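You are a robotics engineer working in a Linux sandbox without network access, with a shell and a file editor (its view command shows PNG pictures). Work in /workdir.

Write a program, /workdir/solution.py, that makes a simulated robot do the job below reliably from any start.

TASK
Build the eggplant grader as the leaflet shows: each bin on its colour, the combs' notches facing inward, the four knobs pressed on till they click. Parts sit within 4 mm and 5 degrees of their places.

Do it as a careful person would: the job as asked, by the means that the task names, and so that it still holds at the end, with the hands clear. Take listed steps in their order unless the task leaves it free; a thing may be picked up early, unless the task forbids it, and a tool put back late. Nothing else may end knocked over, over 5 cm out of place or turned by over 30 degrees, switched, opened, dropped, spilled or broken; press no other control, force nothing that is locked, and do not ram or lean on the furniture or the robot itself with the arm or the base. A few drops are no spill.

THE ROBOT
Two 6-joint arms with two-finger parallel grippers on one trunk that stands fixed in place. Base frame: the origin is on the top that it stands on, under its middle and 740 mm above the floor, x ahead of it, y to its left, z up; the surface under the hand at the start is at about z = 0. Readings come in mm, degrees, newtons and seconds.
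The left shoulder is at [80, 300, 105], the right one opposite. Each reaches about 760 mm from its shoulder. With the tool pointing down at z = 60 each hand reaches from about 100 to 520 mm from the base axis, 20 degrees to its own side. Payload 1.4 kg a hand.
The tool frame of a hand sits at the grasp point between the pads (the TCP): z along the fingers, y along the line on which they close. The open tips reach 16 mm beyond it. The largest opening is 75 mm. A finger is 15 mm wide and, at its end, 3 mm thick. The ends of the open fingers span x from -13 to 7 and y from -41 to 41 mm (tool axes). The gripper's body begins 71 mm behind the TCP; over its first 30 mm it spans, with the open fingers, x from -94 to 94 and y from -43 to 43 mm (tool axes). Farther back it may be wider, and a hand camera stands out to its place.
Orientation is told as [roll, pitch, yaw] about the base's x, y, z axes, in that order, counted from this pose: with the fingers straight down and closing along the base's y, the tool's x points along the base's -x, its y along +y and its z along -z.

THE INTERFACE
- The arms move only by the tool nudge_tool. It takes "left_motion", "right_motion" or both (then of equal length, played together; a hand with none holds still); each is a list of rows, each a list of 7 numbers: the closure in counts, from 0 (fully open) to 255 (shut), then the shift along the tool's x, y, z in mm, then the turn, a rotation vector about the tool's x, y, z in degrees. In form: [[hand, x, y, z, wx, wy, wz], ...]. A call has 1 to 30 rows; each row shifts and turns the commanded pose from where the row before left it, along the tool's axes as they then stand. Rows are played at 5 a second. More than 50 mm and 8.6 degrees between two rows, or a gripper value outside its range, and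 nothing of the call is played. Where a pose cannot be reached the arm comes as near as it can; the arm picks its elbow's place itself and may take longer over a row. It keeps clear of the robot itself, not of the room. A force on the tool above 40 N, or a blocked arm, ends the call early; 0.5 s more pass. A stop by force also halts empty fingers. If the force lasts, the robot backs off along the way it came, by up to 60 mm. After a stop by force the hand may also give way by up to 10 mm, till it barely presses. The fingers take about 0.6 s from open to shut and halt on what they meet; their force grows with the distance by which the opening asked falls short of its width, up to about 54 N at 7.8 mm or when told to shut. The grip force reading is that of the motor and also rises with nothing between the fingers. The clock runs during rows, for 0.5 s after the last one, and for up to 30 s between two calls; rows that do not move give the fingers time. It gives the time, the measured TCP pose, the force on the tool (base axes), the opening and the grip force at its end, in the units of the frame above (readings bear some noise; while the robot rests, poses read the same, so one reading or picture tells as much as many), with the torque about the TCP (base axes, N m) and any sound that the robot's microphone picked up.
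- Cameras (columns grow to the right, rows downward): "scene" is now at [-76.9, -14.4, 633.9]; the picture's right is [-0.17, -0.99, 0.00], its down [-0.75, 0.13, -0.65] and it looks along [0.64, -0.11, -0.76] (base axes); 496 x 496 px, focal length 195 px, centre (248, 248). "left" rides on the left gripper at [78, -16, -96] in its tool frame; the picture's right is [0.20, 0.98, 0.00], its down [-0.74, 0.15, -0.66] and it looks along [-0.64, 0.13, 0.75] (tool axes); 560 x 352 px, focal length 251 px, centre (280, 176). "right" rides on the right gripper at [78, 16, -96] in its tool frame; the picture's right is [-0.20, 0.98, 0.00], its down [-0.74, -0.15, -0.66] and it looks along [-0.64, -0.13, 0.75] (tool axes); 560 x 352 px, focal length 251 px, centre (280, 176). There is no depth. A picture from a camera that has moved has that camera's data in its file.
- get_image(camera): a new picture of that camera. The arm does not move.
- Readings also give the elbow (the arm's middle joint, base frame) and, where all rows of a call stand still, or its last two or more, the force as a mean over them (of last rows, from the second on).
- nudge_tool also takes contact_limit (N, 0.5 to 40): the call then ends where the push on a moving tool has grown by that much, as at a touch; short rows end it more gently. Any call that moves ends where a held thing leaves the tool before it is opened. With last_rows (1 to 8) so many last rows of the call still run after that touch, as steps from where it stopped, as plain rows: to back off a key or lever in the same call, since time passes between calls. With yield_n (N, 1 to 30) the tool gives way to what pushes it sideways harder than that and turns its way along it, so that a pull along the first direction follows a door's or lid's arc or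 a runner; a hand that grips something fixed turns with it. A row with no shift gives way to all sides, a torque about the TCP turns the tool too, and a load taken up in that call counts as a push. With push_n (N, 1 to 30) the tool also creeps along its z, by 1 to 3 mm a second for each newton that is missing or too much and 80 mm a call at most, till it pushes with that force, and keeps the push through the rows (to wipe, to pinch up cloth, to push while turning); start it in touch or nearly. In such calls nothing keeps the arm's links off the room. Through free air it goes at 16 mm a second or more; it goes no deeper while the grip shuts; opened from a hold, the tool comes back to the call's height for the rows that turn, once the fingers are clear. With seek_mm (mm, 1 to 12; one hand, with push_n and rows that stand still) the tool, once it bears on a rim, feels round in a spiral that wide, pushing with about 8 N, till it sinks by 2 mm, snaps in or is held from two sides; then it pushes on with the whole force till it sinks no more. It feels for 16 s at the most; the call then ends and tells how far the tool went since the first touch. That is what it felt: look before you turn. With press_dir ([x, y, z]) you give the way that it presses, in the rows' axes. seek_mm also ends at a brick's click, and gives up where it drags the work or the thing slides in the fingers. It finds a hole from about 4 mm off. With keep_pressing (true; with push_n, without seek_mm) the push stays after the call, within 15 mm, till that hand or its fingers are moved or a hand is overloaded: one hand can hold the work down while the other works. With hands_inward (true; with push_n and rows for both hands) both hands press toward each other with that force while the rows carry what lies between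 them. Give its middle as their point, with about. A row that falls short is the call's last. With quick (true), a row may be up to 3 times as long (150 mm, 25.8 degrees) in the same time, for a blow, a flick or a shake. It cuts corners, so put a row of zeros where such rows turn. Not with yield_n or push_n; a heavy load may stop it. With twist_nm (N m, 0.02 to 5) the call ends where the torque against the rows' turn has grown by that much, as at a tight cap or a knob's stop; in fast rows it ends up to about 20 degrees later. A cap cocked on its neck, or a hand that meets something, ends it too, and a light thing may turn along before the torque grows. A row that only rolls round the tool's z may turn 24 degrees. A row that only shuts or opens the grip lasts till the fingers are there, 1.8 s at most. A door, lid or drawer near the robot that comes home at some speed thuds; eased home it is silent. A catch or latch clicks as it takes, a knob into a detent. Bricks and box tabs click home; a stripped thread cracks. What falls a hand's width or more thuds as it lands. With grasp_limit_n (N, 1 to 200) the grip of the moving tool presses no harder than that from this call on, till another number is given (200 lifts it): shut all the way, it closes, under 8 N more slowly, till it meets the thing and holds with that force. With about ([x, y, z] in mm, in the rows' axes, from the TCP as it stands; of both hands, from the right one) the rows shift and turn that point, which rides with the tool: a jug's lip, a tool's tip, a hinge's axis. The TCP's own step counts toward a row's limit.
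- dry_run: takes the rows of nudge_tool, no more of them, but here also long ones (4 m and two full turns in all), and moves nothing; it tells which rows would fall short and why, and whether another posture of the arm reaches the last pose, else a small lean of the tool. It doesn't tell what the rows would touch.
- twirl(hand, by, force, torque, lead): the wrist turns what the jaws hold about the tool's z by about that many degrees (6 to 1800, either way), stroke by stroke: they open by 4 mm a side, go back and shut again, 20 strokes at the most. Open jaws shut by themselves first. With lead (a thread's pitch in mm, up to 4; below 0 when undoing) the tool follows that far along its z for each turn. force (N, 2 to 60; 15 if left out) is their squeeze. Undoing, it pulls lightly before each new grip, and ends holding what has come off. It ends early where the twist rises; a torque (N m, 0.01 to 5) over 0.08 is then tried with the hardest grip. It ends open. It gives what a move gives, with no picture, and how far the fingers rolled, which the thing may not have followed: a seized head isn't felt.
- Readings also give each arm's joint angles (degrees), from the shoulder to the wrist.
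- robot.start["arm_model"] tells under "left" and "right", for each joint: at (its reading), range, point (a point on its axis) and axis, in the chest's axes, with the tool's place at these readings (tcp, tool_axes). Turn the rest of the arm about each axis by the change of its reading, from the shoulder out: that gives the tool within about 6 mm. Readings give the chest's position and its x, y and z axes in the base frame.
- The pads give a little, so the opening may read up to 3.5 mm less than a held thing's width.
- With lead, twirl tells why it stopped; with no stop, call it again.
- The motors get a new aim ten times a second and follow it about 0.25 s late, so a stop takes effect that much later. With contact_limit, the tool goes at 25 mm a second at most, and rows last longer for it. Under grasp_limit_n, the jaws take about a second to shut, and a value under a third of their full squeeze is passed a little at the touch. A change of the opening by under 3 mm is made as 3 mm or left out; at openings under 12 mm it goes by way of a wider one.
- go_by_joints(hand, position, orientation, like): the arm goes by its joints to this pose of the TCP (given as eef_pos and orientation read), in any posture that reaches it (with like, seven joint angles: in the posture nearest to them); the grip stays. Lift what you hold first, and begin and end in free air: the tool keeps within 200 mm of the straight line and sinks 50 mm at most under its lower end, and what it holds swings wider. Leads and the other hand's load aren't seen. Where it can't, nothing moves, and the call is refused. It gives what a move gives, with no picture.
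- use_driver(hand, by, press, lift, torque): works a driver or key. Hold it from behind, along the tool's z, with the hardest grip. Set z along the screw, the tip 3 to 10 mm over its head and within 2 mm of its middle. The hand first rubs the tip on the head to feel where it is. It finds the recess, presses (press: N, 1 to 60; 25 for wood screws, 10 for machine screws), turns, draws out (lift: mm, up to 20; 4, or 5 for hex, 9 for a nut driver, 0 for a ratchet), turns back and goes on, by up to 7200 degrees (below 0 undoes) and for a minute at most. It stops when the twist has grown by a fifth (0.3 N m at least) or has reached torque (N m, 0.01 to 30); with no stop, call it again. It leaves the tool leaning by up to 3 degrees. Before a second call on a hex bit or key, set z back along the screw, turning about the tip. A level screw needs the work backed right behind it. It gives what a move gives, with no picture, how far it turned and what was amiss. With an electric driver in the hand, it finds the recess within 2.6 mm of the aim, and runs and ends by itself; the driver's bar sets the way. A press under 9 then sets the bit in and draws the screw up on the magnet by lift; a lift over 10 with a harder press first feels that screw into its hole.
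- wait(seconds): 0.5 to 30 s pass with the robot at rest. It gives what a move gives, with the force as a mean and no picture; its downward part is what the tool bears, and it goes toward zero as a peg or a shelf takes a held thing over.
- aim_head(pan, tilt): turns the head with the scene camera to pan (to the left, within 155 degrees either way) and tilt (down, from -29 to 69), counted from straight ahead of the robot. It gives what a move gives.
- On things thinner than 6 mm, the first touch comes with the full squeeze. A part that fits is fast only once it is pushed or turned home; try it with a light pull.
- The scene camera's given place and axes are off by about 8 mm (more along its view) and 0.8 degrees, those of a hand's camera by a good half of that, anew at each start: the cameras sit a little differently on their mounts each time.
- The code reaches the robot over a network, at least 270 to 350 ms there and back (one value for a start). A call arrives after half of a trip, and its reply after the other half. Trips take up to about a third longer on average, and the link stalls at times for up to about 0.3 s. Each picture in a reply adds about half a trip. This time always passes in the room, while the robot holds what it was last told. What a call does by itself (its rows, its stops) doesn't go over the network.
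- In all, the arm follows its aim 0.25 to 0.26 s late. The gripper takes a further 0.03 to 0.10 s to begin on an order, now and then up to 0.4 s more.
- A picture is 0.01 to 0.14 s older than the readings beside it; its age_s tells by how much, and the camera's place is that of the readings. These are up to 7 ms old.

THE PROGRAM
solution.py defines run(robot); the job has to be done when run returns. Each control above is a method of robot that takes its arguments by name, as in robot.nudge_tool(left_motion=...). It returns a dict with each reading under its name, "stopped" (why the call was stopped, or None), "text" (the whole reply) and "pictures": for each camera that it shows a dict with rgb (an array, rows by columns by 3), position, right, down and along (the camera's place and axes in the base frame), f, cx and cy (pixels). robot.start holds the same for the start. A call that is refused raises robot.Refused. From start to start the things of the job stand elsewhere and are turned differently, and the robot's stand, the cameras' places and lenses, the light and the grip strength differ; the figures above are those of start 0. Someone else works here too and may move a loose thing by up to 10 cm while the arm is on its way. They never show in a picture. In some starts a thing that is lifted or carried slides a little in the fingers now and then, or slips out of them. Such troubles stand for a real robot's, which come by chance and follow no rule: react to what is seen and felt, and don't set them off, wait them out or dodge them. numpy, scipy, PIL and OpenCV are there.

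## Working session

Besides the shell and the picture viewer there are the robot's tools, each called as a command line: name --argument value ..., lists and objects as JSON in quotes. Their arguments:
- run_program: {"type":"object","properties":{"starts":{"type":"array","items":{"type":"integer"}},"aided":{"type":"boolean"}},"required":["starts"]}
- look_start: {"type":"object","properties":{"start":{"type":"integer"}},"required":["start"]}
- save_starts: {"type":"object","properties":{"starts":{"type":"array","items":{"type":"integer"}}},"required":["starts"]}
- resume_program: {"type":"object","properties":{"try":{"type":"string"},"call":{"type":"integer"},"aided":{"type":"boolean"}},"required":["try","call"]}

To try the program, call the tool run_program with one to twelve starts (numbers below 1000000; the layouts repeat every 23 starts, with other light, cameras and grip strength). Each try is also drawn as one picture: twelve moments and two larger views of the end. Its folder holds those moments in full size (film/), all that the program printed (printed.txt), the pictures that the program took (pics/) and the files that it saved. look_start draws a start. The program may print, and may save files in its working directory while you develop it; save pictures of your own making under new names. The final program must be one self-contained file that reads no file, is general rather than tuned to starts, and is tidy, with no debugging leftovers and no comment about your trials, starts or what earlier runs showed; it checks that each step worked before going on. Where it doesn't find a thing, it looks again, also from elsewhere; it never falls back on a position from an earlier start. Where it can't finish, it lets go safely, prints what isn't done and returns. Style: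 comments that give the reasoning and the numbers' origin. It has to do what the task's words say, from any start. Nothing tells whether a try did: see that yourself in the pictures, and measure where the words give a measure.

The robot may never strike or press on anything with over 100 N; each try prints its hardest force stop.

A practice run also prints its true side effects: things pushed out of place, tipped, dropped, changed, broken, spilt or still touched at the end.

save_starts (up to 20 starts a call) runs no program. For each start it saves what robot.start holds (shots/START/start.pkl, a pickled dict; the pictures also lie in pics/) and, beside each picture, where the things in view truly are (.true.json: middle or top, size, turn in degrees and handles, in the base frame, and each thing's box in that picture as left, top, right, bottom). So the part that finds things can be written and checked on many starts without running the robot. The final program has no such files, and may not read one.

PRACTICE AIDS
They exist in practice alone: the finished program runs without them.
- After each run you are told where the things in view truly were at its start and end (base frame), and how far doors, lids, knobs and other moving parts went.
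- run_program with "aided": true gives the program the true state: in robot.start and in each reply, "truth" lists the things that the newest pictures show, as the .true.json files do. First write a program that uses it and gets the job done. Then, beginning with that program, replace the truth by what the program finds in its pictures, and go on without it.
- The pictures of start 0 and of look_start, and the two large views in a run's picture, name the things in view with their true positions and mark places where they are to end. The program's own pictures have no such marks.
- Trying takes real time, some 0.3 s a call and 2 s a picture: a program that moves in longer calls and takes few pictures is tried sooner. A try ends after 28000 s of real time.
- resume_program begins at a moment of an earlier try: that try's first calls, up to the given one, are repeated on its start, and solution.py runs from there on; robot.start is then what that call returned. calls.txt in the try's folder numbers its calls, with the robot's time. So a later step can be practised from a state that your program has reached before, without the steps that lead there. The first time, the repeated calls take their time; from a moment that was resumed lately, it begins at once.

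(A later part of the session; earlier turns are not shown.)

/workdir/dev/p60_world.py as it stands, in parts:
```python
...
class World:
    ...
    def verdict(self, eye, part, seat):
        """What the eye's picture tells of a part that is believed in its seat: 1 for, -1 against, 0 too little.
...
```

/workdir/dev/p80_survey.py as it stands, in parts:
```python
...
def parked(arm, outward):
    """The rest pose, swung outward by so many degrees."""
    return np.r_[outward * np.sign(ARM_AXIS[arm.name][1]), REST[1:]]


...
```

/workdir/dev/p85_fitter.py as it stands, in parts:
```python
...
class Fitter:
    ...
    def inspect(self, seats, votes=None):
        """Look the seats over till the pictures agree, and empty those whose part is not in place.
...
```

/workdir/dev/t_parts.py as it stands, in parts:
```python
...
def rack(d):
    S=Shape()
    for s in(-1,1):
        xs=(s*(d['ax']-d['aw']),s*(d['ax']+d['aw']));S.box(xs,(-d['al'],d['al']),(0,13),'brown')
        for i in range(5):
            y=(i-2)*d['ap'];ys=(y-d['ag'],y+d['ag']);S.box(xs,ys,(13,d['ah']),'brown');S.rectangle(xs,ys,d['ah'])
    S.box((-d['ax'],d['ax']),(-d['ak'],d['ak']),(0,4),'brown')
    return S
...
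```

run_program --starts '[10,11,12,13,14,15,16,17,18,19,20,21]' --aided true

```text
start 10: the program ran to its end; ended at 1414 s after 675 calls; force stops 0; side effects: none; picture: runs/026_start10/film.png
truly, at the start (base frame, mm): grader base middle [355.0, -102.0, 16.0], turned -90.0 degrees; size bin middle [295.0, -412.0, 20.0], turned -89.0 degrees; size bin middle [300.0, -336.0, 20.0], turned -91.0 degrees; size bin middle [524.0, -525.0, 20.0], turned -101.0 degrees; size bin middle [178.0, -558.0, 20.0], turned -158.0 degrees; tall comb middle [317.0, 166.0, 72.0], turned -83.0 degrees; keeper bar middle [313.0, 231.0, 7.0], turned -87.0 degrees; short comb middle [323.0, 112.0, 60.0], turned -83.0 degrees; keeper bar middle [295.0, 338.0, 7.0], turned 86.0 degrees; grading rod middle [528.0, 223.0, 18.0], turned -168.0 degrees; grading rod middle [558.0, 230.0, 18.0], turned -168.0 degrees; grading rod middle [588.0, 236.0, 18.0], turned -168.0 degrees; grading rod middle [619.0, 243.0, 18.0], turned -168.0 degrees; push knob middle [204.0, -45.0, 9.0], turned -128.0 degrees; push knob middle [501.0, -280.0, 9.0], turned -7.0 degrees; push knob middle [510.0, -23.0, 9.0], turned -170.0 degrees
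truly, at the end (base frame, mm): grader base middle [355.0, -102.0, 16.0], turned -90.0 degrees; size bin middle [356.0, -11.0, 32.0], turned -90.0 degrees; size bin middle [356.0, -71.0, 32.0], turned -90.0 degrees; size bin middle [355.0, -132.0, 32.0], turned -90.0 degrees; size bin middle [354.0, -193.0, 32.0], turned -90.0 degrees; tall comb middle [355.0, 37.0, 76.0], turned -90.0 degrees; keeper bar middle [354.0, 37.0, 124.0], turned -90.0 degrees; short comb middle [355.0, -241.0, 64.0], turned -90.0 degrees; keeper bar middle [356.0, -241.0, 99.0], turned -90.0 degrees; grading rod middle [334.0, -104.0, 97.0], turned 29.0 degrees; grading rod middle [293.0, -104.0, 97.0], turned 25.0 degrees; grading rod middle [376.0, -104.0, 97.0], turned 32.0 degrees; grading rod middle [417.0, -103.0, 97.0], turned 154.0 degrees; push knob middle [261.0, 37.0, 141.0], turned 172.0 degrees; push knob middle [449.0, -242.0, 116.0], turned -6.0 degrees; push knob middle [449.0, 37.0, 141.0], turned 115.0 degrees
DONE calls 675 pics 217 clicks 4 1469s

start 11: the program ran to its end; ended at 802 s after 325 calls; force stops 0; side effects: none; picture: runs/026_start11/film.png
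truly, at the start (base frame, mm): grader base middle [320.0, -112.0, 16.0], turned -156.0 degrees; size bin middle [291.0, -403.0, 20.0], turned -92.0 degrees; size bin middle [300.0, -327.0, 20.0], turned -90.0 degrees; size bin middle [249.0, -570.0, 20.0], turned -19.0 degrees; size bin middle [574.0, -487.0, 20.0], turned -84.0 degrees; tall comb middle [316.0, 163.0, 72.0], turned -98.0 degrees; keeper bar middle [225.0, 248.0, 7.0], turned -85.0 degrees; short comb middle [309.0, 109.0, 60.0], turned -98.0 degrees; keeper bar middle [323.0, 329.0, 7.0], turned -93.0 degrees; grading rod middle [542.0, 248.0, 18.0], turned 175.0 degrees; grading rod middle [573.0, 246.0, 18.0], turned 175.0 degrees; grading rod middle [604.0, 243.0, 18.0], turned 175.0 degrees; grading rod middle [635.0, 240.0, 18.0], turned 175.0 degrees; push knob middle [420.0, -504.0, 9.0], turned 105.0 degrees; push knob middle [463.0, -365.0, 9.0], turned -94.0 degrees; push knob middle [424.0, -328.0, 9.0], turned -162.0 degrees
truly, at the end (base frame, mm): grader base middle [320.0, -112.0, 16.0], turned -156.0 degrees; size bin middle [405.0, -76.0, 32.0], turned -156.0 degrees; size bin middle [349.0, -100.0, 32.0], turned -156.0 degrees; size bin middle [294.0, -126.0, 32.0], turned -155.0 degrees; size bin middle [237.0, -149.0, 32.0], turned 24.0 degrees; tall comb middle [446.0, -55.0, 76.0], turned -156.0 degrees; keeper bar middle [225.0, 248.0, 7.0], turned -85.0 degrees; short comb middle [193.0, -169.0, 64.0], turned -156.0 degrees; keeper bar middle [323.0, 329.0, 7.0], turned -93.0 degrees; grading rod middle [543.0, 248.0, 18.0], turned 175.0 degrees; grading rod middle [551.0, 220.0, 27.0], turned -36.0 degrees; grading rod middle [296.0, -55.0, 98.0], turned -65.0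 degrees; grading rod middle [635.0, 240.0, 18.0], turned 175.0 degrees; push knob middle [420.0, -504.0, 9.0], turned 105.0 degrees; push knob middle [424.0, -328.0, 9.0], turned -162.0 degrees; push knob middle [333.0, -577.0, 9.0], turned -156.0 degrees
the rod slipped out; trying anew
no way to take the rod to its place; trying anew
no way to take the rod to its place; trying anew
no way to take the rod to its place; trying anew
no way to take the rod to its place; trying anew
no way to take the rod to its place; trying anew
no way to take the rod to its place; trying anew
no way to take the rod to its place; trying anew
no way to take the rod to its place; trying anew
no way to take the rod to its place; trying anew
^^^^^^^^^^^^^^^^^^^^^^^^^
  File "solution.py", line 2732, in g
    r = f(self, *a, **k)
  File "solution.py", line 2732, in g
    r = f(self, *a, **k)
  File "solution.py", line 2348, in install
    raise Mishap(f"the {part.name} is not in its place")
<run_path>.Mishap: the rod is not in its place

calls 325 pics 113 clicks 0 778s

start 12: the program ran to its end; ended at 1747 s after 809 calls; force stops 0; side effects: none; picture: runs/026_start12/film.png
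truly, at the start (base frame, mm): grader base middle [306.0, -101.0, 16.0], turned -82.0 degrees; size bin middle [192.0, -431.0, 20.0], turned -107.0 degrees; size bin middle [256.0, -332.0, 20.0], turned -91.0 degrees; size bin middle [220.0, -579.0, 20.0], turned 124.0 degrees; size bin middle [608.0, -486.0, 20.0], turned -86.0 degrees; tall comb middle [330.0, 170.0, 72.0], turned -90.0 degrees; keeper bar middle [341.0, 222.0, 7.0], turned -93.0 degrees; short comb middle [330.0, 116.0, 60.0], turned -90.0 degrees; keeper bar middle [382.0, 354.0, 7.0], turned 111.0 degrees; grading rod middle [545.0, 251.0, 18.0], turned 172.0 degrees; grading rod middle [575.0, 247.0, 18.0], turned 172.0 degrees; grading rod middle [606.0, 243.0, 18.0], turned 172.0 degrees; grading rod middle [637.0, 238.0, 18.0], turned 172.0 degrees; push knob middle [510.0, -352.0, 9.0], turned -145.0 degrees; push knob middle [474.0, -60.0, 9.0], turned -157.0 degrees; push knob middle [497.0, -511.0, 9.0], turned 75.0 degrees
truly, at the end (base frame, mm): grader base middle [306.0, -101.0, 16.0], turned -82.0 degrees; size bin middle [294.0, -10.0, 32.0], turned -82.0 degrees; size bin middle [302.0, -72.0, 32.0], turned -82.0 degrees; size bin middle [310.0, -130.0, 32.0], turned -82.0 degrees; size bin middle [316.0, -192.0, 32.0], turned 98.0 degrees; tall comb middle [287.0, 37.0, 76.0], turned -82.0 degrees; keeper bar middle [325.0, -238.0, 99.0], turned 98.0 degrees; short comb middle [325.0, -239.0, 64.0], turned -82.0 degrees; keeper bar middle [287.0, 37.0, 124.0], turned 98.0 degrees; grading rod middle [287.0, -105.0, 97.0], turned 16.0 degrees; grading rod middle [367.0, -92.0, 97.0], turned -176.0 degrees; grading rod middle [246.0, -111.0, 97.0], turned 33.0 degrees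; grading rod middle [328.0, -99.0, 97.0], turned -175.0 degrees; push knob middle [232.0, -251.0, 116.0], turned -166.0 degrees; push knob middle [380.0, 50.0, 141.0], turned -58.0 degrees; push knob middle [419.0, -226.0, 116.0], turned 97.0 degrees
the blue bin is not in its place
the rod is not in its place
DONE calls 809 pics 261 clicks 4 1807s

start 13: the program ran to its end; ended at 1458 s after 710 calls; force stops 0; side effects: none; picture: runs/026_start13/film.png
truly, at the start (base frame, mm): grader base middle [353.0, -108.0, 16.0], turned -84.0 degrees; size bin middle [248.0, -426.0, 20.0], turned -95.0 degrees; size bin middle [303.0, -338.0, 20.0], turned -94.0 degrees; size bin middle [220.0, -579.0, 20.0], turned -149.0 degrees; size bin middle [418.0, -425.0, 20.0], turned -87.0 degrees; tall comb middle [332.0, 170.0, 72.0], turned -81.0 degrees; keeper bar middle [228.0, 260.0, 7.0], turned -84.0 degrees; short comb middle [340.0, 117.0, 60.0], turned -81.0 degrees; keeper bar middle [285.0, 382.0, 7.0], turned 54.0 degrees; grading rod middle [523.0, 262.0, 18.0], turned 176.0 degrees; grading rod middle [554.0, 260.0, 18.0], turned 176.0 degrees; grading rod middle [585.0, 258.0, 18.0], turned 176.0 degrees; grading rod middle [616.0, 256.0, 18.0], turned 176.0 degrees; push knob middle [544.0, -423.0, 9.0], turned -110.0 degrees; push knob middle [386.0, -492.0, 9.0], turned 19.0 degrees; push knob middle [474.0, -530.0, 9.0], turned -129.0 degrees
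truly, at the end (base frame, mm): grader base middle [353.0, -108.0, 16.0], turned -84.0 degrees; size bin middle [346.0, -17.0, 32.0], turned -85.0 degrees; size bin middle [350.0, -78.0, 32.0], turned -84.0 degrees; size bin middle [358.0, -138.0, 32.0], turned -84.0 degrees; size bin middle [363.0, -198.0, 32.0], turned -84.0 degrees; tall comb middle [340.0, 30.0, 76.0], turned -84.0 degrees; keeper bar middle [367.0, -246.0, 99.0], turned 96.0 degrees; short comb middle [367.0, -246.0, 64.0], turned -84.0 degrees; keeper bar middle [341.0, 30.0, 124.0], turned 96.0 degrees; grading rod middle [334.0, -110.0, 98.0], turned 174.0 degrees; grading rod middle [293.0, -116.0, 97.0], turned 151.0 degrees; grading rod middle [415.0, -104.0, 97.0], turned 41.0 degrees; grading rod middle [373.0, -108.0, 97.0], turned 157.0 degrees; push knob middle [434.0, 39.0, 141.0], turned -135.0 degrees; push knob middle [274.0, -255.0, 116.0], turned 68.0 degrees; push knob middle [461.0, -237.0, 116.0], turned -33.0 degrees
DONE calls 710 pics 223 clicks 4 1554s

start 14: the program ran to its end; ended at 1623 s after 760 calls; force stops 0; side effects: none; picture: runs/026_start14/film.png
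truly, at the start (base frame, mm): grader base middle [355.0, -102.0, 16.0], turned -90.0 degrees; size bin middle [224.0, -416.0, 20.0], turned -86.0 degrees; size bin middle [290.0, -325.0, 20.0], turned -83.0 degrees; size bin middle [186.0, -545.0, 20.0], turned 49.0 degrees; size bin middle [471.0, -458.0, 20.0], turned -86.0 degrees; tall comb middle [336.0, 156.0, 72.0], turned -90.0 degrees; keeper bar middle [241.0, 224.0, 7.0], turned -85.0 degrees; short comb middle [336.0, 102.0, 60.0], turned -90.0 degrees; keeper bar middle [338.0, 334.0, 7.0], turned 89.0 degrees; grading rod middle [506.0, 224.0, 18.0], turned -177.0 degrees; grading rod middle [537.0, 225.0, 18.0], turned -177.0 degrees; grading rod middle [568.0, 227.0, 18.0], turned -177.0 degrees; grading rod middle [598.0, 228.0, 18.0], turned -177.0 degrees; push knob middle [359.0, -427.0, 9.0], turned -29.0 degrees; push knob middle [419.0, -320.0, 9.0], turned 25.0 degrees; push knob middle [458.0, -382.0, 9.0], turned -70.0 degrees
truly, at the end (base frame, mm): grader base middle [355.0, -102.0, 16.0], turned -90.0 degrees; size bin middle [355.0, -10.0, 32.0], turned -90.0 degrees; size bin middle [355.0, -71.0, 32.0], turned -90.0 degrees; size bin middle [357.0, -131.0, 32.0], turned 90.0 degrees; size bin middle [355.0, -193.0, 32.0], turned 89.0 degrees; tall comb middle [355.0, 37.0, 76.0], turned -90.0 degrees; keeper bar middle [354.0, -241.0, 99.0], turned 90.0 degrees; short comb middle [355.0, -241.0, 64.0], turned -90.0 degrees; keeper bar middle [355.0, 36.0, 124.0], turned 90.0 degrees; grading rod middle [417.0, -102.0, 97.0], turned 35.0 degrees; grading rod middle [335.0, -103.0, 97.0], turned 29.0 degrees; grading rod middle [293.0, -104.0, 97.0], turned 25.0 degrees;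 grading rod middle [377.0, -102.0, 97.0], turned 172.0 degrees; push knob middle [261.0, 36.0, 141.0], turned -29.0 degrees; push knob middle [261.0, -241.0, 116.0], turned 26.0 degrees; push knob middle [449.0, -241.0, 116.0], turned -70.0 degrees
DONE calls 760 pics 243 clicks 4 1730s

start 15: the program ran to its end; ended at 980 s after 418 calls; force stops 0; side effects: none; picture: runs/026_start15/film.png
truly, at the start (base frame, mm): grader base middle [392.0, -107.0, 16.0], turned -86.0 degrees; size bin middle [114.0, -478.0, 20.0], turned -38.0 degrees; size bin middle [278.0, -357.0, 20.0], turned -101.0 degrees; size bin middle [283.0, -512.0, 20.0], turned 27.0 degrees; size bin middle [496.0, -523.0, 20.0], turned -157.0 degrees; tall comb middle [222.0, 191.0, 72.0], turned -71.0 degrees; keeper bar middle [242.0, 283.0, 7.0], turned -84.0 degrees; short comb middle [239.0, 140.0, 60.0], turned -71.0 degrees; keeper bar middle [245.0, 409.0, 7.0], turned 112.0 degrees; grading rod middle [523.0, 265.0, 18.0], turned 157.0 degrees; grading rod middle [551.0, 253.0, 18.0], turned 157.0 degrees; grading rod middle [580.0, 241.0, 18.0], turned 157.0 degrees; grading rod middle [608.0, 229.0, 18.0], turned 157.0 degrees; push knob middle [453.0, -348.0, 9.0], turned -156.0 degrees; push knob middle [393.0, -413.0, 9.0], turned -135.0 degrees; push knob middle [626.0, -398.0, 9.0], turned -64.0 degrees
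truly, at the end (base frame, mm): grader base middle [392.0, -107.0, 16.0], turned -86.0 degrees; size bin middle [386.0, -16.0, 32.0], turned 94.0 degrees; size bin middle [389.0, -77.0, 32.0], turned -86.0 degrees; size bin middle [393.0, -137.0, 32.0], turned 94.0 degrees; size bin middle [398.0, -197.0, 32.0], turned -86.0 degrees; tall comb middle [383.0, 31.0, 76.0], turned -86.0 degrees; keeper bar middle [242.0, 283.0, 7.0], turned -84.0 degrees; short comb middle [401.0, -246.0, 64.0], turned -87.0 degrees; grading rod middle [372.0, -110.0, 97.0], turned 19.0 degrees; grading rod middle [412.0, -105.0, 98.0], turned 11.0 degrees; grading rod middle [330.0, -112.0, 97.0], turned 3.0 degrees; grading rod middle [612.0, 225.0, 20.0], turned 145.0 degrees; push knob middle [626.0, -398.0, 9.0], turned -64.0 degrees; push knob middle [178.0, -231.0, 9.0], turned -148.0 degrees; rod rest middle [565.0, 247.0, 9.0], turned -113.0 degrees; grader leaflet middle [634.0, -135.0, 133.0], turned -91.0 degrees
the rod slipped out; trying anew
no way to take the rod to its place; trying anew
no way to take the rod to its place; trying anew
no way to take the rod to its place; trying anew
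no way to take the rod to its place; trying anew
no way to take the rod to its place; trying anew
no way to take the rod to its place; trying anew
no way to take the rod to its place; trying anew
no way to take the rod to its place; trying anew
^^^^^^^^^^^^^^^^^^^^^^^^^
  File "solution.py", line 2732, in g
    r = f(self, *a, **k)
  File "solution.py", line 2732, in g
    r = f(self, *a, **k)
  File "solution.py", line 2348, in install
    raise Mishap(f"the {part.name} is not in its place")
<run_path>.Mishap: the rod is not in its place

calls 418 pics 140 clicks 0 926s

start 16: the program ran to its end; ended at 1420 s after 687 calls; force stops 0; side effects: none; picture: runs/026_start16/film.png
truly, at the start (base frame, mm): grader base middle [355.0, -102.0, 16.0], turned -90.0 degrees; size bin middle [300.0, -426.0, 20.0], turned -90.0 degrees; size bin middle [262.0, -332.0, 20.0], turned -89.0 degrees; size bin middle [289.0, -558.0, 20.0], turned 149.0 degrees; size bin middle [529.0, -517.0, 20.0], turned -180.0 degrees; tall comb middle [340.0, 162.0, 72.0], turned -86.0 degrees; keeper bar middle [359.0, 224.0, 7.0], turned -93.0 degrees; short comb middle [344.0, 108.0, 60.0], turned -86.0 degrees; keeper bar middle [264.0, 353.0, 7.0], turned -36.0 degrees; grading rod middle [501.0, 226.0, 18.0], turned -179.0 degrees; grading rod middle [532.0, 226.0, 18.0], turned -179.0 degrees; grading rod middle [563.0, 226.0, 18.0], turned -179.0 degrees; grading rod middle [594.0, 227.0, 18.0], turned -179.0 degrees; push knob middle [397.0, -306.0, 9.0], turned -73.0 degrees; push knob middle [562.0, -405.0, 9.0], turned 8.0 degrees; push knob middle [492.0, -292.0, 9.0], turned -38.0 degrees
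truly, at the end (base frame, mm): grader base middle [355.0, -102.0, 16.0], turned -90.0 degrees; size bin middle [355.0, -11.0, 32.0], turned -90.0 degrees; size bin middle [355.0, -72.0, 32.0], turned -90.0 degrees; size bin middle [356.0, -132.0, 32.0], turned -90.0 degrees; size bin middle [353.0, -193.0, 32.0], turned -90.0 degrees; tall comb middle [355.0, 37.0, 76.0], turned -90.0 degrees; keeper bar middle [355.0, 36.0, 124.0], turned -90.0 degrees; short comb middle [355.0, -241.0, 64.0], turned -90.0 degrees; keeper bar middle [355.0, -240.0, 99.0], turned 90.0 degrees; grading rod middle [416.0, -103.0, 97.0], turned 35.0 degrees; grading rod middle [293.0, -104.0, 97.0], turned 25.0 degrees; grading rod middle [375.0, -103.0, 97.0], turned 32.0 degrees; grading rod middle [335.0, -103.0, 97.0], turned 168.0 degrees; push knob middle [261.0, 37.0, 141.0], turned -135.0 degrees; push knob middle [449.0, 37.0, 141.0], turned -22.0 degrees; push knob middle [261.0, -241.0, 116.0], turned 36.0 degrees
DONE calls 687 pics 219 clicks 4 1484s

start 17: the program ran to its end; ended at 1587 s after 730 calls; force stops 0; side effects: none; picture: runs/026_start17/film.png
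truly, at the start (base frame, mm): grader base middle [354.0, -98.0, 16.0], turned -89.0 degrees; size bin middle [246.0, -459.0, 20.0], turned 93.0 degrees; size bin middle [276.0, -366.0, 20.0], turned -87.0 degrees; size bin middle [308.0, -585.0, 20.0], turned 118.0 degrees; size bin middle [536.0, -448.0, 20.0], turned -92.0 degrees; tall comb middle [265.0, 160.0, 72.0], turned -91.0 degrees; keeper bar middle [316.0, 373.0, 7.0], turned -93.0 degrees; short comb middle [264.0, 106.0, 60.0], turned -91.0 degrees; keeper bar middle [259.0, 319.0, 7.0], turned -86.0 degrees; grading rod middle [543.0, 215.0, 18.0], turned -154.0 degrees; grading rod middle [571.0, 228.0, 18.0], turned -154.0 degrees; grading rod middle [599.0, 242.0, 18.0], turned -154.0 degrees; grading rod middle [627.0, 255.0, 18.0], turned -154.0 degrees; push knob middle [428.0, -414.0, 9.0], turned -121.0 degrees; push knob middle [439.0, -339.0, 9.0], turned -135.0 degrees; push knob middle [481.0, -565.0, 9.0], turned -68.0 degrees
truly, at the end (base frame, mm): grader base middle [354.0, -98.0, 16.0], turned -89.0 degrees; size bin middle [354.0, -6.0, 32.0], turned 91.0 degrees; size bin middle [354.0, -68.0, 32.0], turned -89.0 degrees; size bin middle [356.0, -128.0, 32.0], turned -90.0 degrees; size bin middle [356.0, -191.0, 32.0], turned -90.0 degrees; tall comb middle [353.0, 41.0, 76.0], turned -89.0 degrees; keeper bar middle [353.0, 41.0, 124.0], turned -89.0 degrees; short comb middle [355.0, -237.0, 64.0], turned -89.0 degrees; keeper bar middle [355.0, -237.0, 99.0], turned 91.0 degrees; grading rod middle [293.0, -101.0, 97.0], turned 26.0 degrees; grading rod middle [334.0, -100.0, 97.0], turned 169.0 degrees; grading rod middle [374.0, -97.0, 97.0], turned 33.0 degrees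; grading rod middle [417.0, -100.0, 97.0], turned 155.0 degrees; push knob middle [447.0, 42.0, 141.0], turned -77.0 degrees; push knob middle [261.0, -238.0, 116.0], turned -136.0 degrees; push knob middle [259.0, 40.0, 141.0], turned 6.0 degrees
the yellow bin slipped out; trying anew
DONE calls 730 pics 233 clicks 4 1630s

start 18: the program ran to its end; ended at 1500 s after 718 calls; force stops 0; side effects: none; picture: runs/026_start18/film.png
truly, at the start (base frame, mm): grader base middle [355.0, -102.0, 16.0], turned -90.0 degrees; size bin middle [270.0, -414.0, 20.0], turned -91.0 degrees; size bin middle [319.0, -311.0, 20.0], turned -90.0 degrees; size bin middle [266.0, -557.0, 20.0], turned 36.0 degrees; size bin middle [473.0, -525.0, 20.0], turned 150.0 degrees; tall comb middle [336.0, 166.0, 72.0], turned -94.0 degrees; keeper bar middle [106.0, 153.0, 7.0], turned -88.0 degrees; short comb middle [332.0, 112.0, 60.0], turned -94.0 degrees; keeper bar middle [256.0, 292.0, 7.0], turned -117.0 degrees; grading rod middle [527.0, 266.0, 18.0], turned 167.0 degrees; grading rod middle [557.0, 259.0, 18.0], turned 167.0 degrees; grading rod middle [587.0, 252.0, 18.0], turned 167.0 degrees; grading rod middle [617.0, 245.0, 18.0], turned 167.0 degrees; push knob middle [504.0, -231.0, 9.0], turned -112.0 degrees; push knob middle [132.0, -198.0, 9.0], turned 158.0 degrees; push knob middle [424.0, -377.0, 9.0], turned 35.0 degrees
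truly, at the end (base frame, mm): grader base middle [355.0, -102.0, 16.0], turned -90.0 degrees; size bin middle [354.0, -12.0, 32.0], turned -90.0 degrees; size bin middle [356.0, -71.0, 32.0], turned -90.0 degrees; size bin middle [354.0, -133.0, 32.0], turned 90.0 degrees; size bin middle [354.0, -193.0, 32.0], turned -90.0 degrees; tall comb middle [355.0, 37.0, 76.0], turned -90.0 degrees; keeper bar middle [355.0, -240.0, 99.0], turned -90.0 degrees; short comb middle [355.0, -241.0, 64.0], turned -90.0 degrees; keeper bar middle [355.0, 37.0, 124.0], turned -90.0 degrees; grading rod middle [418.0, -103.0, 97.0], turned 11.0 degrees; grading rod middle [294.0, -104.0, 97.0], turned -1.0 degrees; grading rod middle [376.0, -103.0, 97.0], turned 8.0 degrees; grading rod middle [334.0, -103.0, 97.0], turned 3.0 degrees; push knob middle [261.0, 37.0, 141.0], turned 36.0 degrees; push knob middle [449.0, 37.0, 141.0], turned -70.0 degrees; push knob middle [261.0, -241.0, 116.0], turned -41.0 degrees
the hand does not get to the keeper bar; trying anew
no free way for the right arm; trying anew
no free way for the right arm; trying anew
no way to take the knob to its place; trying anew
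DONE calls 718 pics 225 clicks 4 1586s

start 19: the program ran to its end; ended at 1421 s after 676 calls; force stops 0; side effects: none; picture: runs/026_start19/film.png
truly, at the start (base frame, mm): grader base middle [339.0, -81.0, 16.0], turned -90.0 degrees; size bin middle [244.0, -442.0, 20.0], turned -100.0 degrees; size bin middle [372.0, -342.0, 20.0], turned -101.0 degrees; size bin middle [411.0, -582.0, 20.0], turned -131.0 degrees; size bin middle [553.0, -451.0, 20.0], turned 96.0 degrees; tall comb middle [306.0, 183.0, 72.0], turned -92.0 degrees; keeper bar middle [336.0, 241.0, 7.0], turned -85.0 degrees; short comb middle [304.0, 129.0, 60.0], turned -92.0 degrees; keeper bar middle [344.0, 373.0, 7.0], turned 50.0 degrees; grading rod middle [484.0, 271.0, 18.0], turned -175.0 degrees; grading rod middle [514.0, 274.0, 18.0], turned -175.0 degrees; grading rod middle [545.0, 276.0, 18.0], turned -175.0 degrees; grading rod middle [576.0, 279.0, 18.0], turned -175.0 degrees; push knob middle [497.0, -189.0, 9.0], turned -148.0 degrees; push knob middle [382.0, -429.0, 9.0], turned 69.0 degrees; push knob middle [499.0, -85.0, 9.0], turned -51.0 degrees
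truly, at the end (base frame, mm): grader base middle [339.0, -81.0, 16.0], turned -90.0 degrees; size bin middle [339.0, 10.0, 32.0], turned -90.0 degrees; size bin middle [339.0, -51.0, 32.0], turned -90.0 degrees; size bin middle [341.0, -111.0, 32.0], turned -89.0 degrees; size bin middle [341.0, -172.0, 32.0], turned -90.0 degrees; tall comb middle [338.0, 58.0, 76.0], turned -89.0 degrees; keeper bar middle [340.0, -220.0, 99.0], turned 90.0 degrees; short comb middle [341.0, -221.0, 64.0], turned -90.0 degrees; keeper bar middle [337.0, 58.0, 124.0], turned 91.0 degrees; grading rod middle [360.0, -83.0, 97.0], turned 33.0 degrees; grading rod middle [401.0, -83.0, 97.0], turned 156.0 degrees; grading rod middle [319.0, -83.0, 97.0], turned 148.0 degrees; grading rod middle [278.0, -84.0, 97.0], turned 145.0 degrees; push knob middle [247.0, -221.0, 116.0], turned 139.0 degrees; push knob middle [435.0, -220.0, 116.0], turned 11.0 degrees; push knob middle [244.0, 57.0, 141.0], turned -139.0 degrees
DONE calls 676 pics 222 clicks 4 1521s

start 20: the program ran to its end; ended at 867 s after 390 calls; force stops 0; side effects: none; picture: runs/026_start20/film.png
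truly, at the start (base frame, mm): grader base middle [355.0, -102.0, 16.0], turned -90.0 degrees; size bin middle [286.0, -410.0, 20.0], turned -97.0 degrees; size bin middle [362.0, -321.0, 20.0], turned -88.0 degrees; size bin middle [182.0, -565.0, 20.0], turned 68.0 degrees; size bin middle [560.0, -459.0, 20.0], turned 70.0 degrees; tall comb middle [299.0, 182.0, 72.0], turned -84.0 degrees; keeper bar middle [342.0, 247.0, 7.0], turned -87.0 degrees; short comb middle [305.0, 129.0, 60.0], turned -84.0 degrees; keeper bar middle [303.0, 372.0, 7.0], turned 35.0 degrees; grading rod middle [534.0, 276.0, 18.0], turned 157.0 degrees; grading rod middle [562.0, 264.0, 18.0], turned 157.0 degrees; grading rod middle [591.0, 252.0, 18.0], turned 157.0 degrees; grading rod middle [619.0, 239.0, 18.0], turned 157.0 degrees; push knob middle [509.0, -252.0, 9.0], turned 110.0 degrees; push knob middle [446.0, -520.0, 9.0], turned -61.0 degrees; push knob middle [142.0, -204.0, 9.0], turned -145.0 degrees
truly, at the end (base frame, mm): grader base middle [355.0, -102.0, 16.0], turned -90.0 degrees; size bin middle [355.0, -11.0, 32.0], turned -90.0 degrees; size bin middle [355.0, -71.0, 32.0], turned -90.0 degrees; size bin middle [354.0, -132.0, 32.0], turned 90.0 degrees; size bin middle [355.0, -193.0, 32.0], turned 90.0 degrees; tall comb middle [355.0, 37.0, 76.0], turned -90.0 degrees; keeper bar middle [342.0, 247.0, 7.0], turned -87.0 degrees; short comb middle [355.0, -241.0, 64.0], turned -90.0 degrees; keeper bar middle [303.0, 372.0, 7.0], turned 35.0 degrees; grading rod middle [534.0, 276.0, 18.0], turned 157.0 degrees; grading rod middle [335.0, -102.0, 97.0], turned 3.0 degrees; grading rod middle [293.0, -104.0, 97.0], turned -1.0 degrees; grading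 rod middle [618.0, 239.0, 18.0], turned -23.0 degrees; push knob middle [509.0, -252.0, 9.0], turned 110.0 degrees; push knob middle [446.0, -520.0, 9.0], turned -61.0 degrees; push knob middle [142.0, -204.0, 9.0], turned -145.0 degrees
the rod slipped out; trying anew
the fingers missed the rod; trying anew
the fingers missed the rod; trying anew
no way to take the rod to its place; trying anew
no way to take the rod to its place; trying anew
no way to take the rod to its place; trying anew
no way to take the rod to its place; trying anew
no way to take the rod to its place; trying anew
^^^^^^^^^^^^^^^^^^^^^^^^^
  File "solution.py", line 2732, in g
    r = f(self, *a, **k)
  File "solution.py", line 2732, in g
    r = f(self, *a, **k)
  File "solution.py", line 2348, in install
    raise Mishap(f"the {part.name} is not in its place")
<run_path>.Mishap: the rod is not in its place

calls 390 pics 127 clicks 0 850s

start 21: the program ran to its end; ended at 1549 s after 693 calls; force stops 0; side effects: none; picture: runs/026_start21/film.png
truly, at the start (base frame, mm): grader base middle [355.0, -102.0, 16.0], turned -90.0 degrees; size bin middle [269.0, -403.0, 20.0], turned -89.0 degrees; size bin middle [321.0, -318.0, 20.0], turned -91.0 degrees; size bin middle [385.0, -548.0, 20.0], turned 6.0 degrees; size bin middle [542.0, -491.0, 20.0], turned 71.0 degrees; tall comb middle [309.0, 208.0, 72.0], turned -91.0 degrees; keeper bar middle [229.0, 355.0, 7.0], turned -49.0 degrees; short comb middle [308.0, 154.0, 60.0], turned -91.0 degrees; keeper bar middle [387.0, 356.0, 7.0], turned 152.0 degrees; grading rod middle [536.0, 233.0, 18.0], turned -167.0 degrees; grading rod middle [567.0, 240.0, 18.0], turned -167.0 degrees; grading rod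 middle [597.0, 247.0, 18.0], turned -167.0 degrees; grading rod middle [627.0, 253.0, 18.0], turned -167.0 degrees; push knob middle [202.0, -79.0, 9.0], turned 47.0 degrees; push knob middle [517.0, -76.0, 9.0], turned -169.0 degrees; push knob middle [126.0, -127.0, 9.0], turned 97.0 degrees
truly, at the end (base frame, mm): grader base middle [355.0, -102.0, 16.0], turned -90.0 degrees; size bin middle [357.0, -11.0, 32.0], turned -90.0 degrees; size bin middle [356.0, -71.0, 32.0], turned -90.0 degrees; size bin middle [355.0, -133.0, 32.0], turned 90.0 degrees; size bin middle [354.0, -194.0, 32.0], turned 90.0 degrees; tall comb middle [355.0, 37.0, 76.0], turned -90.0 degrees; keeper bar middle [355.0, -241.0, 99.0], turned 90.0 degrees; short comb middle [356.0, -241.0, 64.0], turned -90.0 degrees; keeper bar middle [355.0, 36.0, 124.0], turned 90.0 degrees; grading rod middle [376.0, -102.0, 97.0], turned 32.0 degrees; grading rod middle [334.0, -102.0, 97.0], turned 29.0 degrees; grading rod middle [416.0, -102.0, 97.0], turned 35.0 degrees; grading rod middle [294.0, -103.0, 97.0], turned 145.0 degrees; push knob middle [449.0, 37.0, 141.0], turned 105.0 degrees; push knob middle [450.0, -241.0, 116.0], turned 49.0 degrees; push knob middle [262.0, -241.0, 116.0], turned 102.0 degrees
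DONE calls 693 pics 224 clicks 4 1592s
```

```bash
cd /workdir
for s in 11 15 20 17; do echo "== $s"; grep -B12 -m1 "MISHAP.*slipped" runs/026_start$s/log.txt | grep -v "look\|TRUE" | tail -8 | sed -E 's/ +/ /g; s/\[ /[/g; s/ \]/]/g; s/ [0-9]+s\]/]/; s/True //' | cut -c1-130;  grep -B30 -m1 "MISHAP.*slipped" runs/026_start$s/log.txt | grep " move " | tail -1 | cut -c1-120; done
```

```text
== 11
[295 p102] go left err [-1. -1.7 1. 0.1 0.3 -0.1] F [0.6 0.4 1.5] w 21.8
[296 p102] go left err [-0.4 1. 0.4 -0.3 0.1 0.] F [0.1 -0.3 0.9] w 21.8
[297 p102] go left err [-0.5 -0.1 -0.3 0.1 0.1 -0.1] F [-0.8 0.2 0.3] w 21.8
[298 p102] held width 8.8 [0.4 -0.2 -0.8 -0.3 0.2 -0.1]
[299 p102] go left err [-0.2 1.1 -0.1 -0.1 0. 0.] F [-0.7 0.3 -1.5] w 8.8
[300 p103] route left 3 [325.5 -120.9 149.7]
[301 p103] CALL nudge_tool stopped in row 7 (left hand): the held thing left the tool; the commanded pose is now the measured one 
[301 p103] MISHAP the rod slipped out
[287 p100 647s]  move left cost 0.5 direct lean 10 grasp [0. 0. 0.] lean 20
== 15
[387 p130] go left err [-0.9 0.4 -1. -0. -0. 0.1] F [-1.7 -0.3 -0.1] w 22.0
[388 p130] go left err [-1. 0.8 -0.9 0. 0.2 0.1] F [-1.4 1.2 0.1] w 22.0
[389 p130] go left err [1. -0.8 1.2 -0. -0.3 0.] F [-0.6 0.2 -0.5] w 22.0
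[390 p130] go left err [-2.2 -0.5 -4.1 0.2 0.4 -0.3] F [-3.3 0.2 -0.5] w 22.0
[391 p130] go left err [0.9 0.4 2. 0. -0.2 0.1] F [1.6 -0.1 -0.3] w 22.0
[392 p130] held width 8.8 [1.2 0.7 1.9 0.1 0. 0.2]
[393 p130] CALL nudge_tool stopped in row 9 (left hand): the held thing left the tool; the commanded pose is now the measured one 
[393 p130] MISHAP the rod slipped out
[379 p128 807s]  move left cost 1.8 direct lean 30 grasp [  0. -15.   0.] lean 34
== 20
[334 p113] go left err [0.4 0.1 2.9 0.1 -0.4 -0.] F [-1.2 0.3 1.5] w 21.8
[335 p113] go left err [2. -0.5 -0.1 -0.2 -0.3 0.1] F [1.5 -0.6 0.9] w 21.8
[336 p113] go left err [-1.3 0.7 -2.2 0.2 0.5 0.1] F [0.3 -0.6 -0.7] w 21.8
[337 p113] go left err [-1.3 -0.2 -1.9 -0.2 0.4 -0.] F [0.2 0. 0.] w 21.8
[338 p113] go left err [0.1 -0.2 -0.8 0.1 -0. 0.1] F [0.6 0.2 -0.4] w 21.8
[339 p113] held width 8.8 [-0.3 0. -0.5 -0.1 0.2 0.]
[340 p113] CALL nudge_tool stopped in row 7 (left hand): the held thing left the tool; the commanded pose is now the measured one 
[340 p113] MISHAP the rod slipped out
[326 p111 711s]  move left cost 0.7 direct lean 35 grasp [0. 0. 0.] lean 27
== 17
[64 p23] go right err [0.2 -0.8 0.4 0.1 0.1 -0.3] F [0.2 0.6 0.] w 23.8
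[66 p24] go right err [-0.4 0.2 -0.7 0.1 -0. 0.2] F [-0.1 0.5 0.5] w 23.8
[67 p24] go right err [-0.1 0.1 -0.4 -0.1 0.1 -0.2] F [-2.3 0.9 -0.1] w 23.8
[68 p24] held width 2.0 [-0.2 -0.3 -0.5 -0. 0. -0.3]
[69 p24] go right err [-0.2 0.2 -0.3 0.1 0. -0.1] F [0.6 0. -1.] w 2.0
[70 p25] route right 2 [360.8 -37.5 88.2]
[71 p25] CALL nudge_tool stopped in row 6 (right hand): the held thing left the tool; the commanded pose is now the measured one s
[71 p25] MISHAP the yellow bin slipped out
[59 p22 169s]  move right cost 0.1 direct lean 8 grasp [-26.4   0.   30. ] lean 8
```

```bash
cd /workdir; wc -l dev/p[0-9]*.py; df -h . | tail -1
```

```text
   198 dev/p10_kin.py
   171 dev/p20_shapes.py
   247 dev/p25_parts.py
   338 dev/p30_vision.py
   174 dev/p40_belief.py
   244 dev/p50_arm.py
   313 dev/p60_world.py
   200 dev/p65_grips.py
   255 dev/p70_plan.py
   176 dev/p80_survey.py
   259 dev/p85_fitter.py
   102 dev/p90_job.py
  2677 total
/dev/vda        252G   12G   70G  15% /
```

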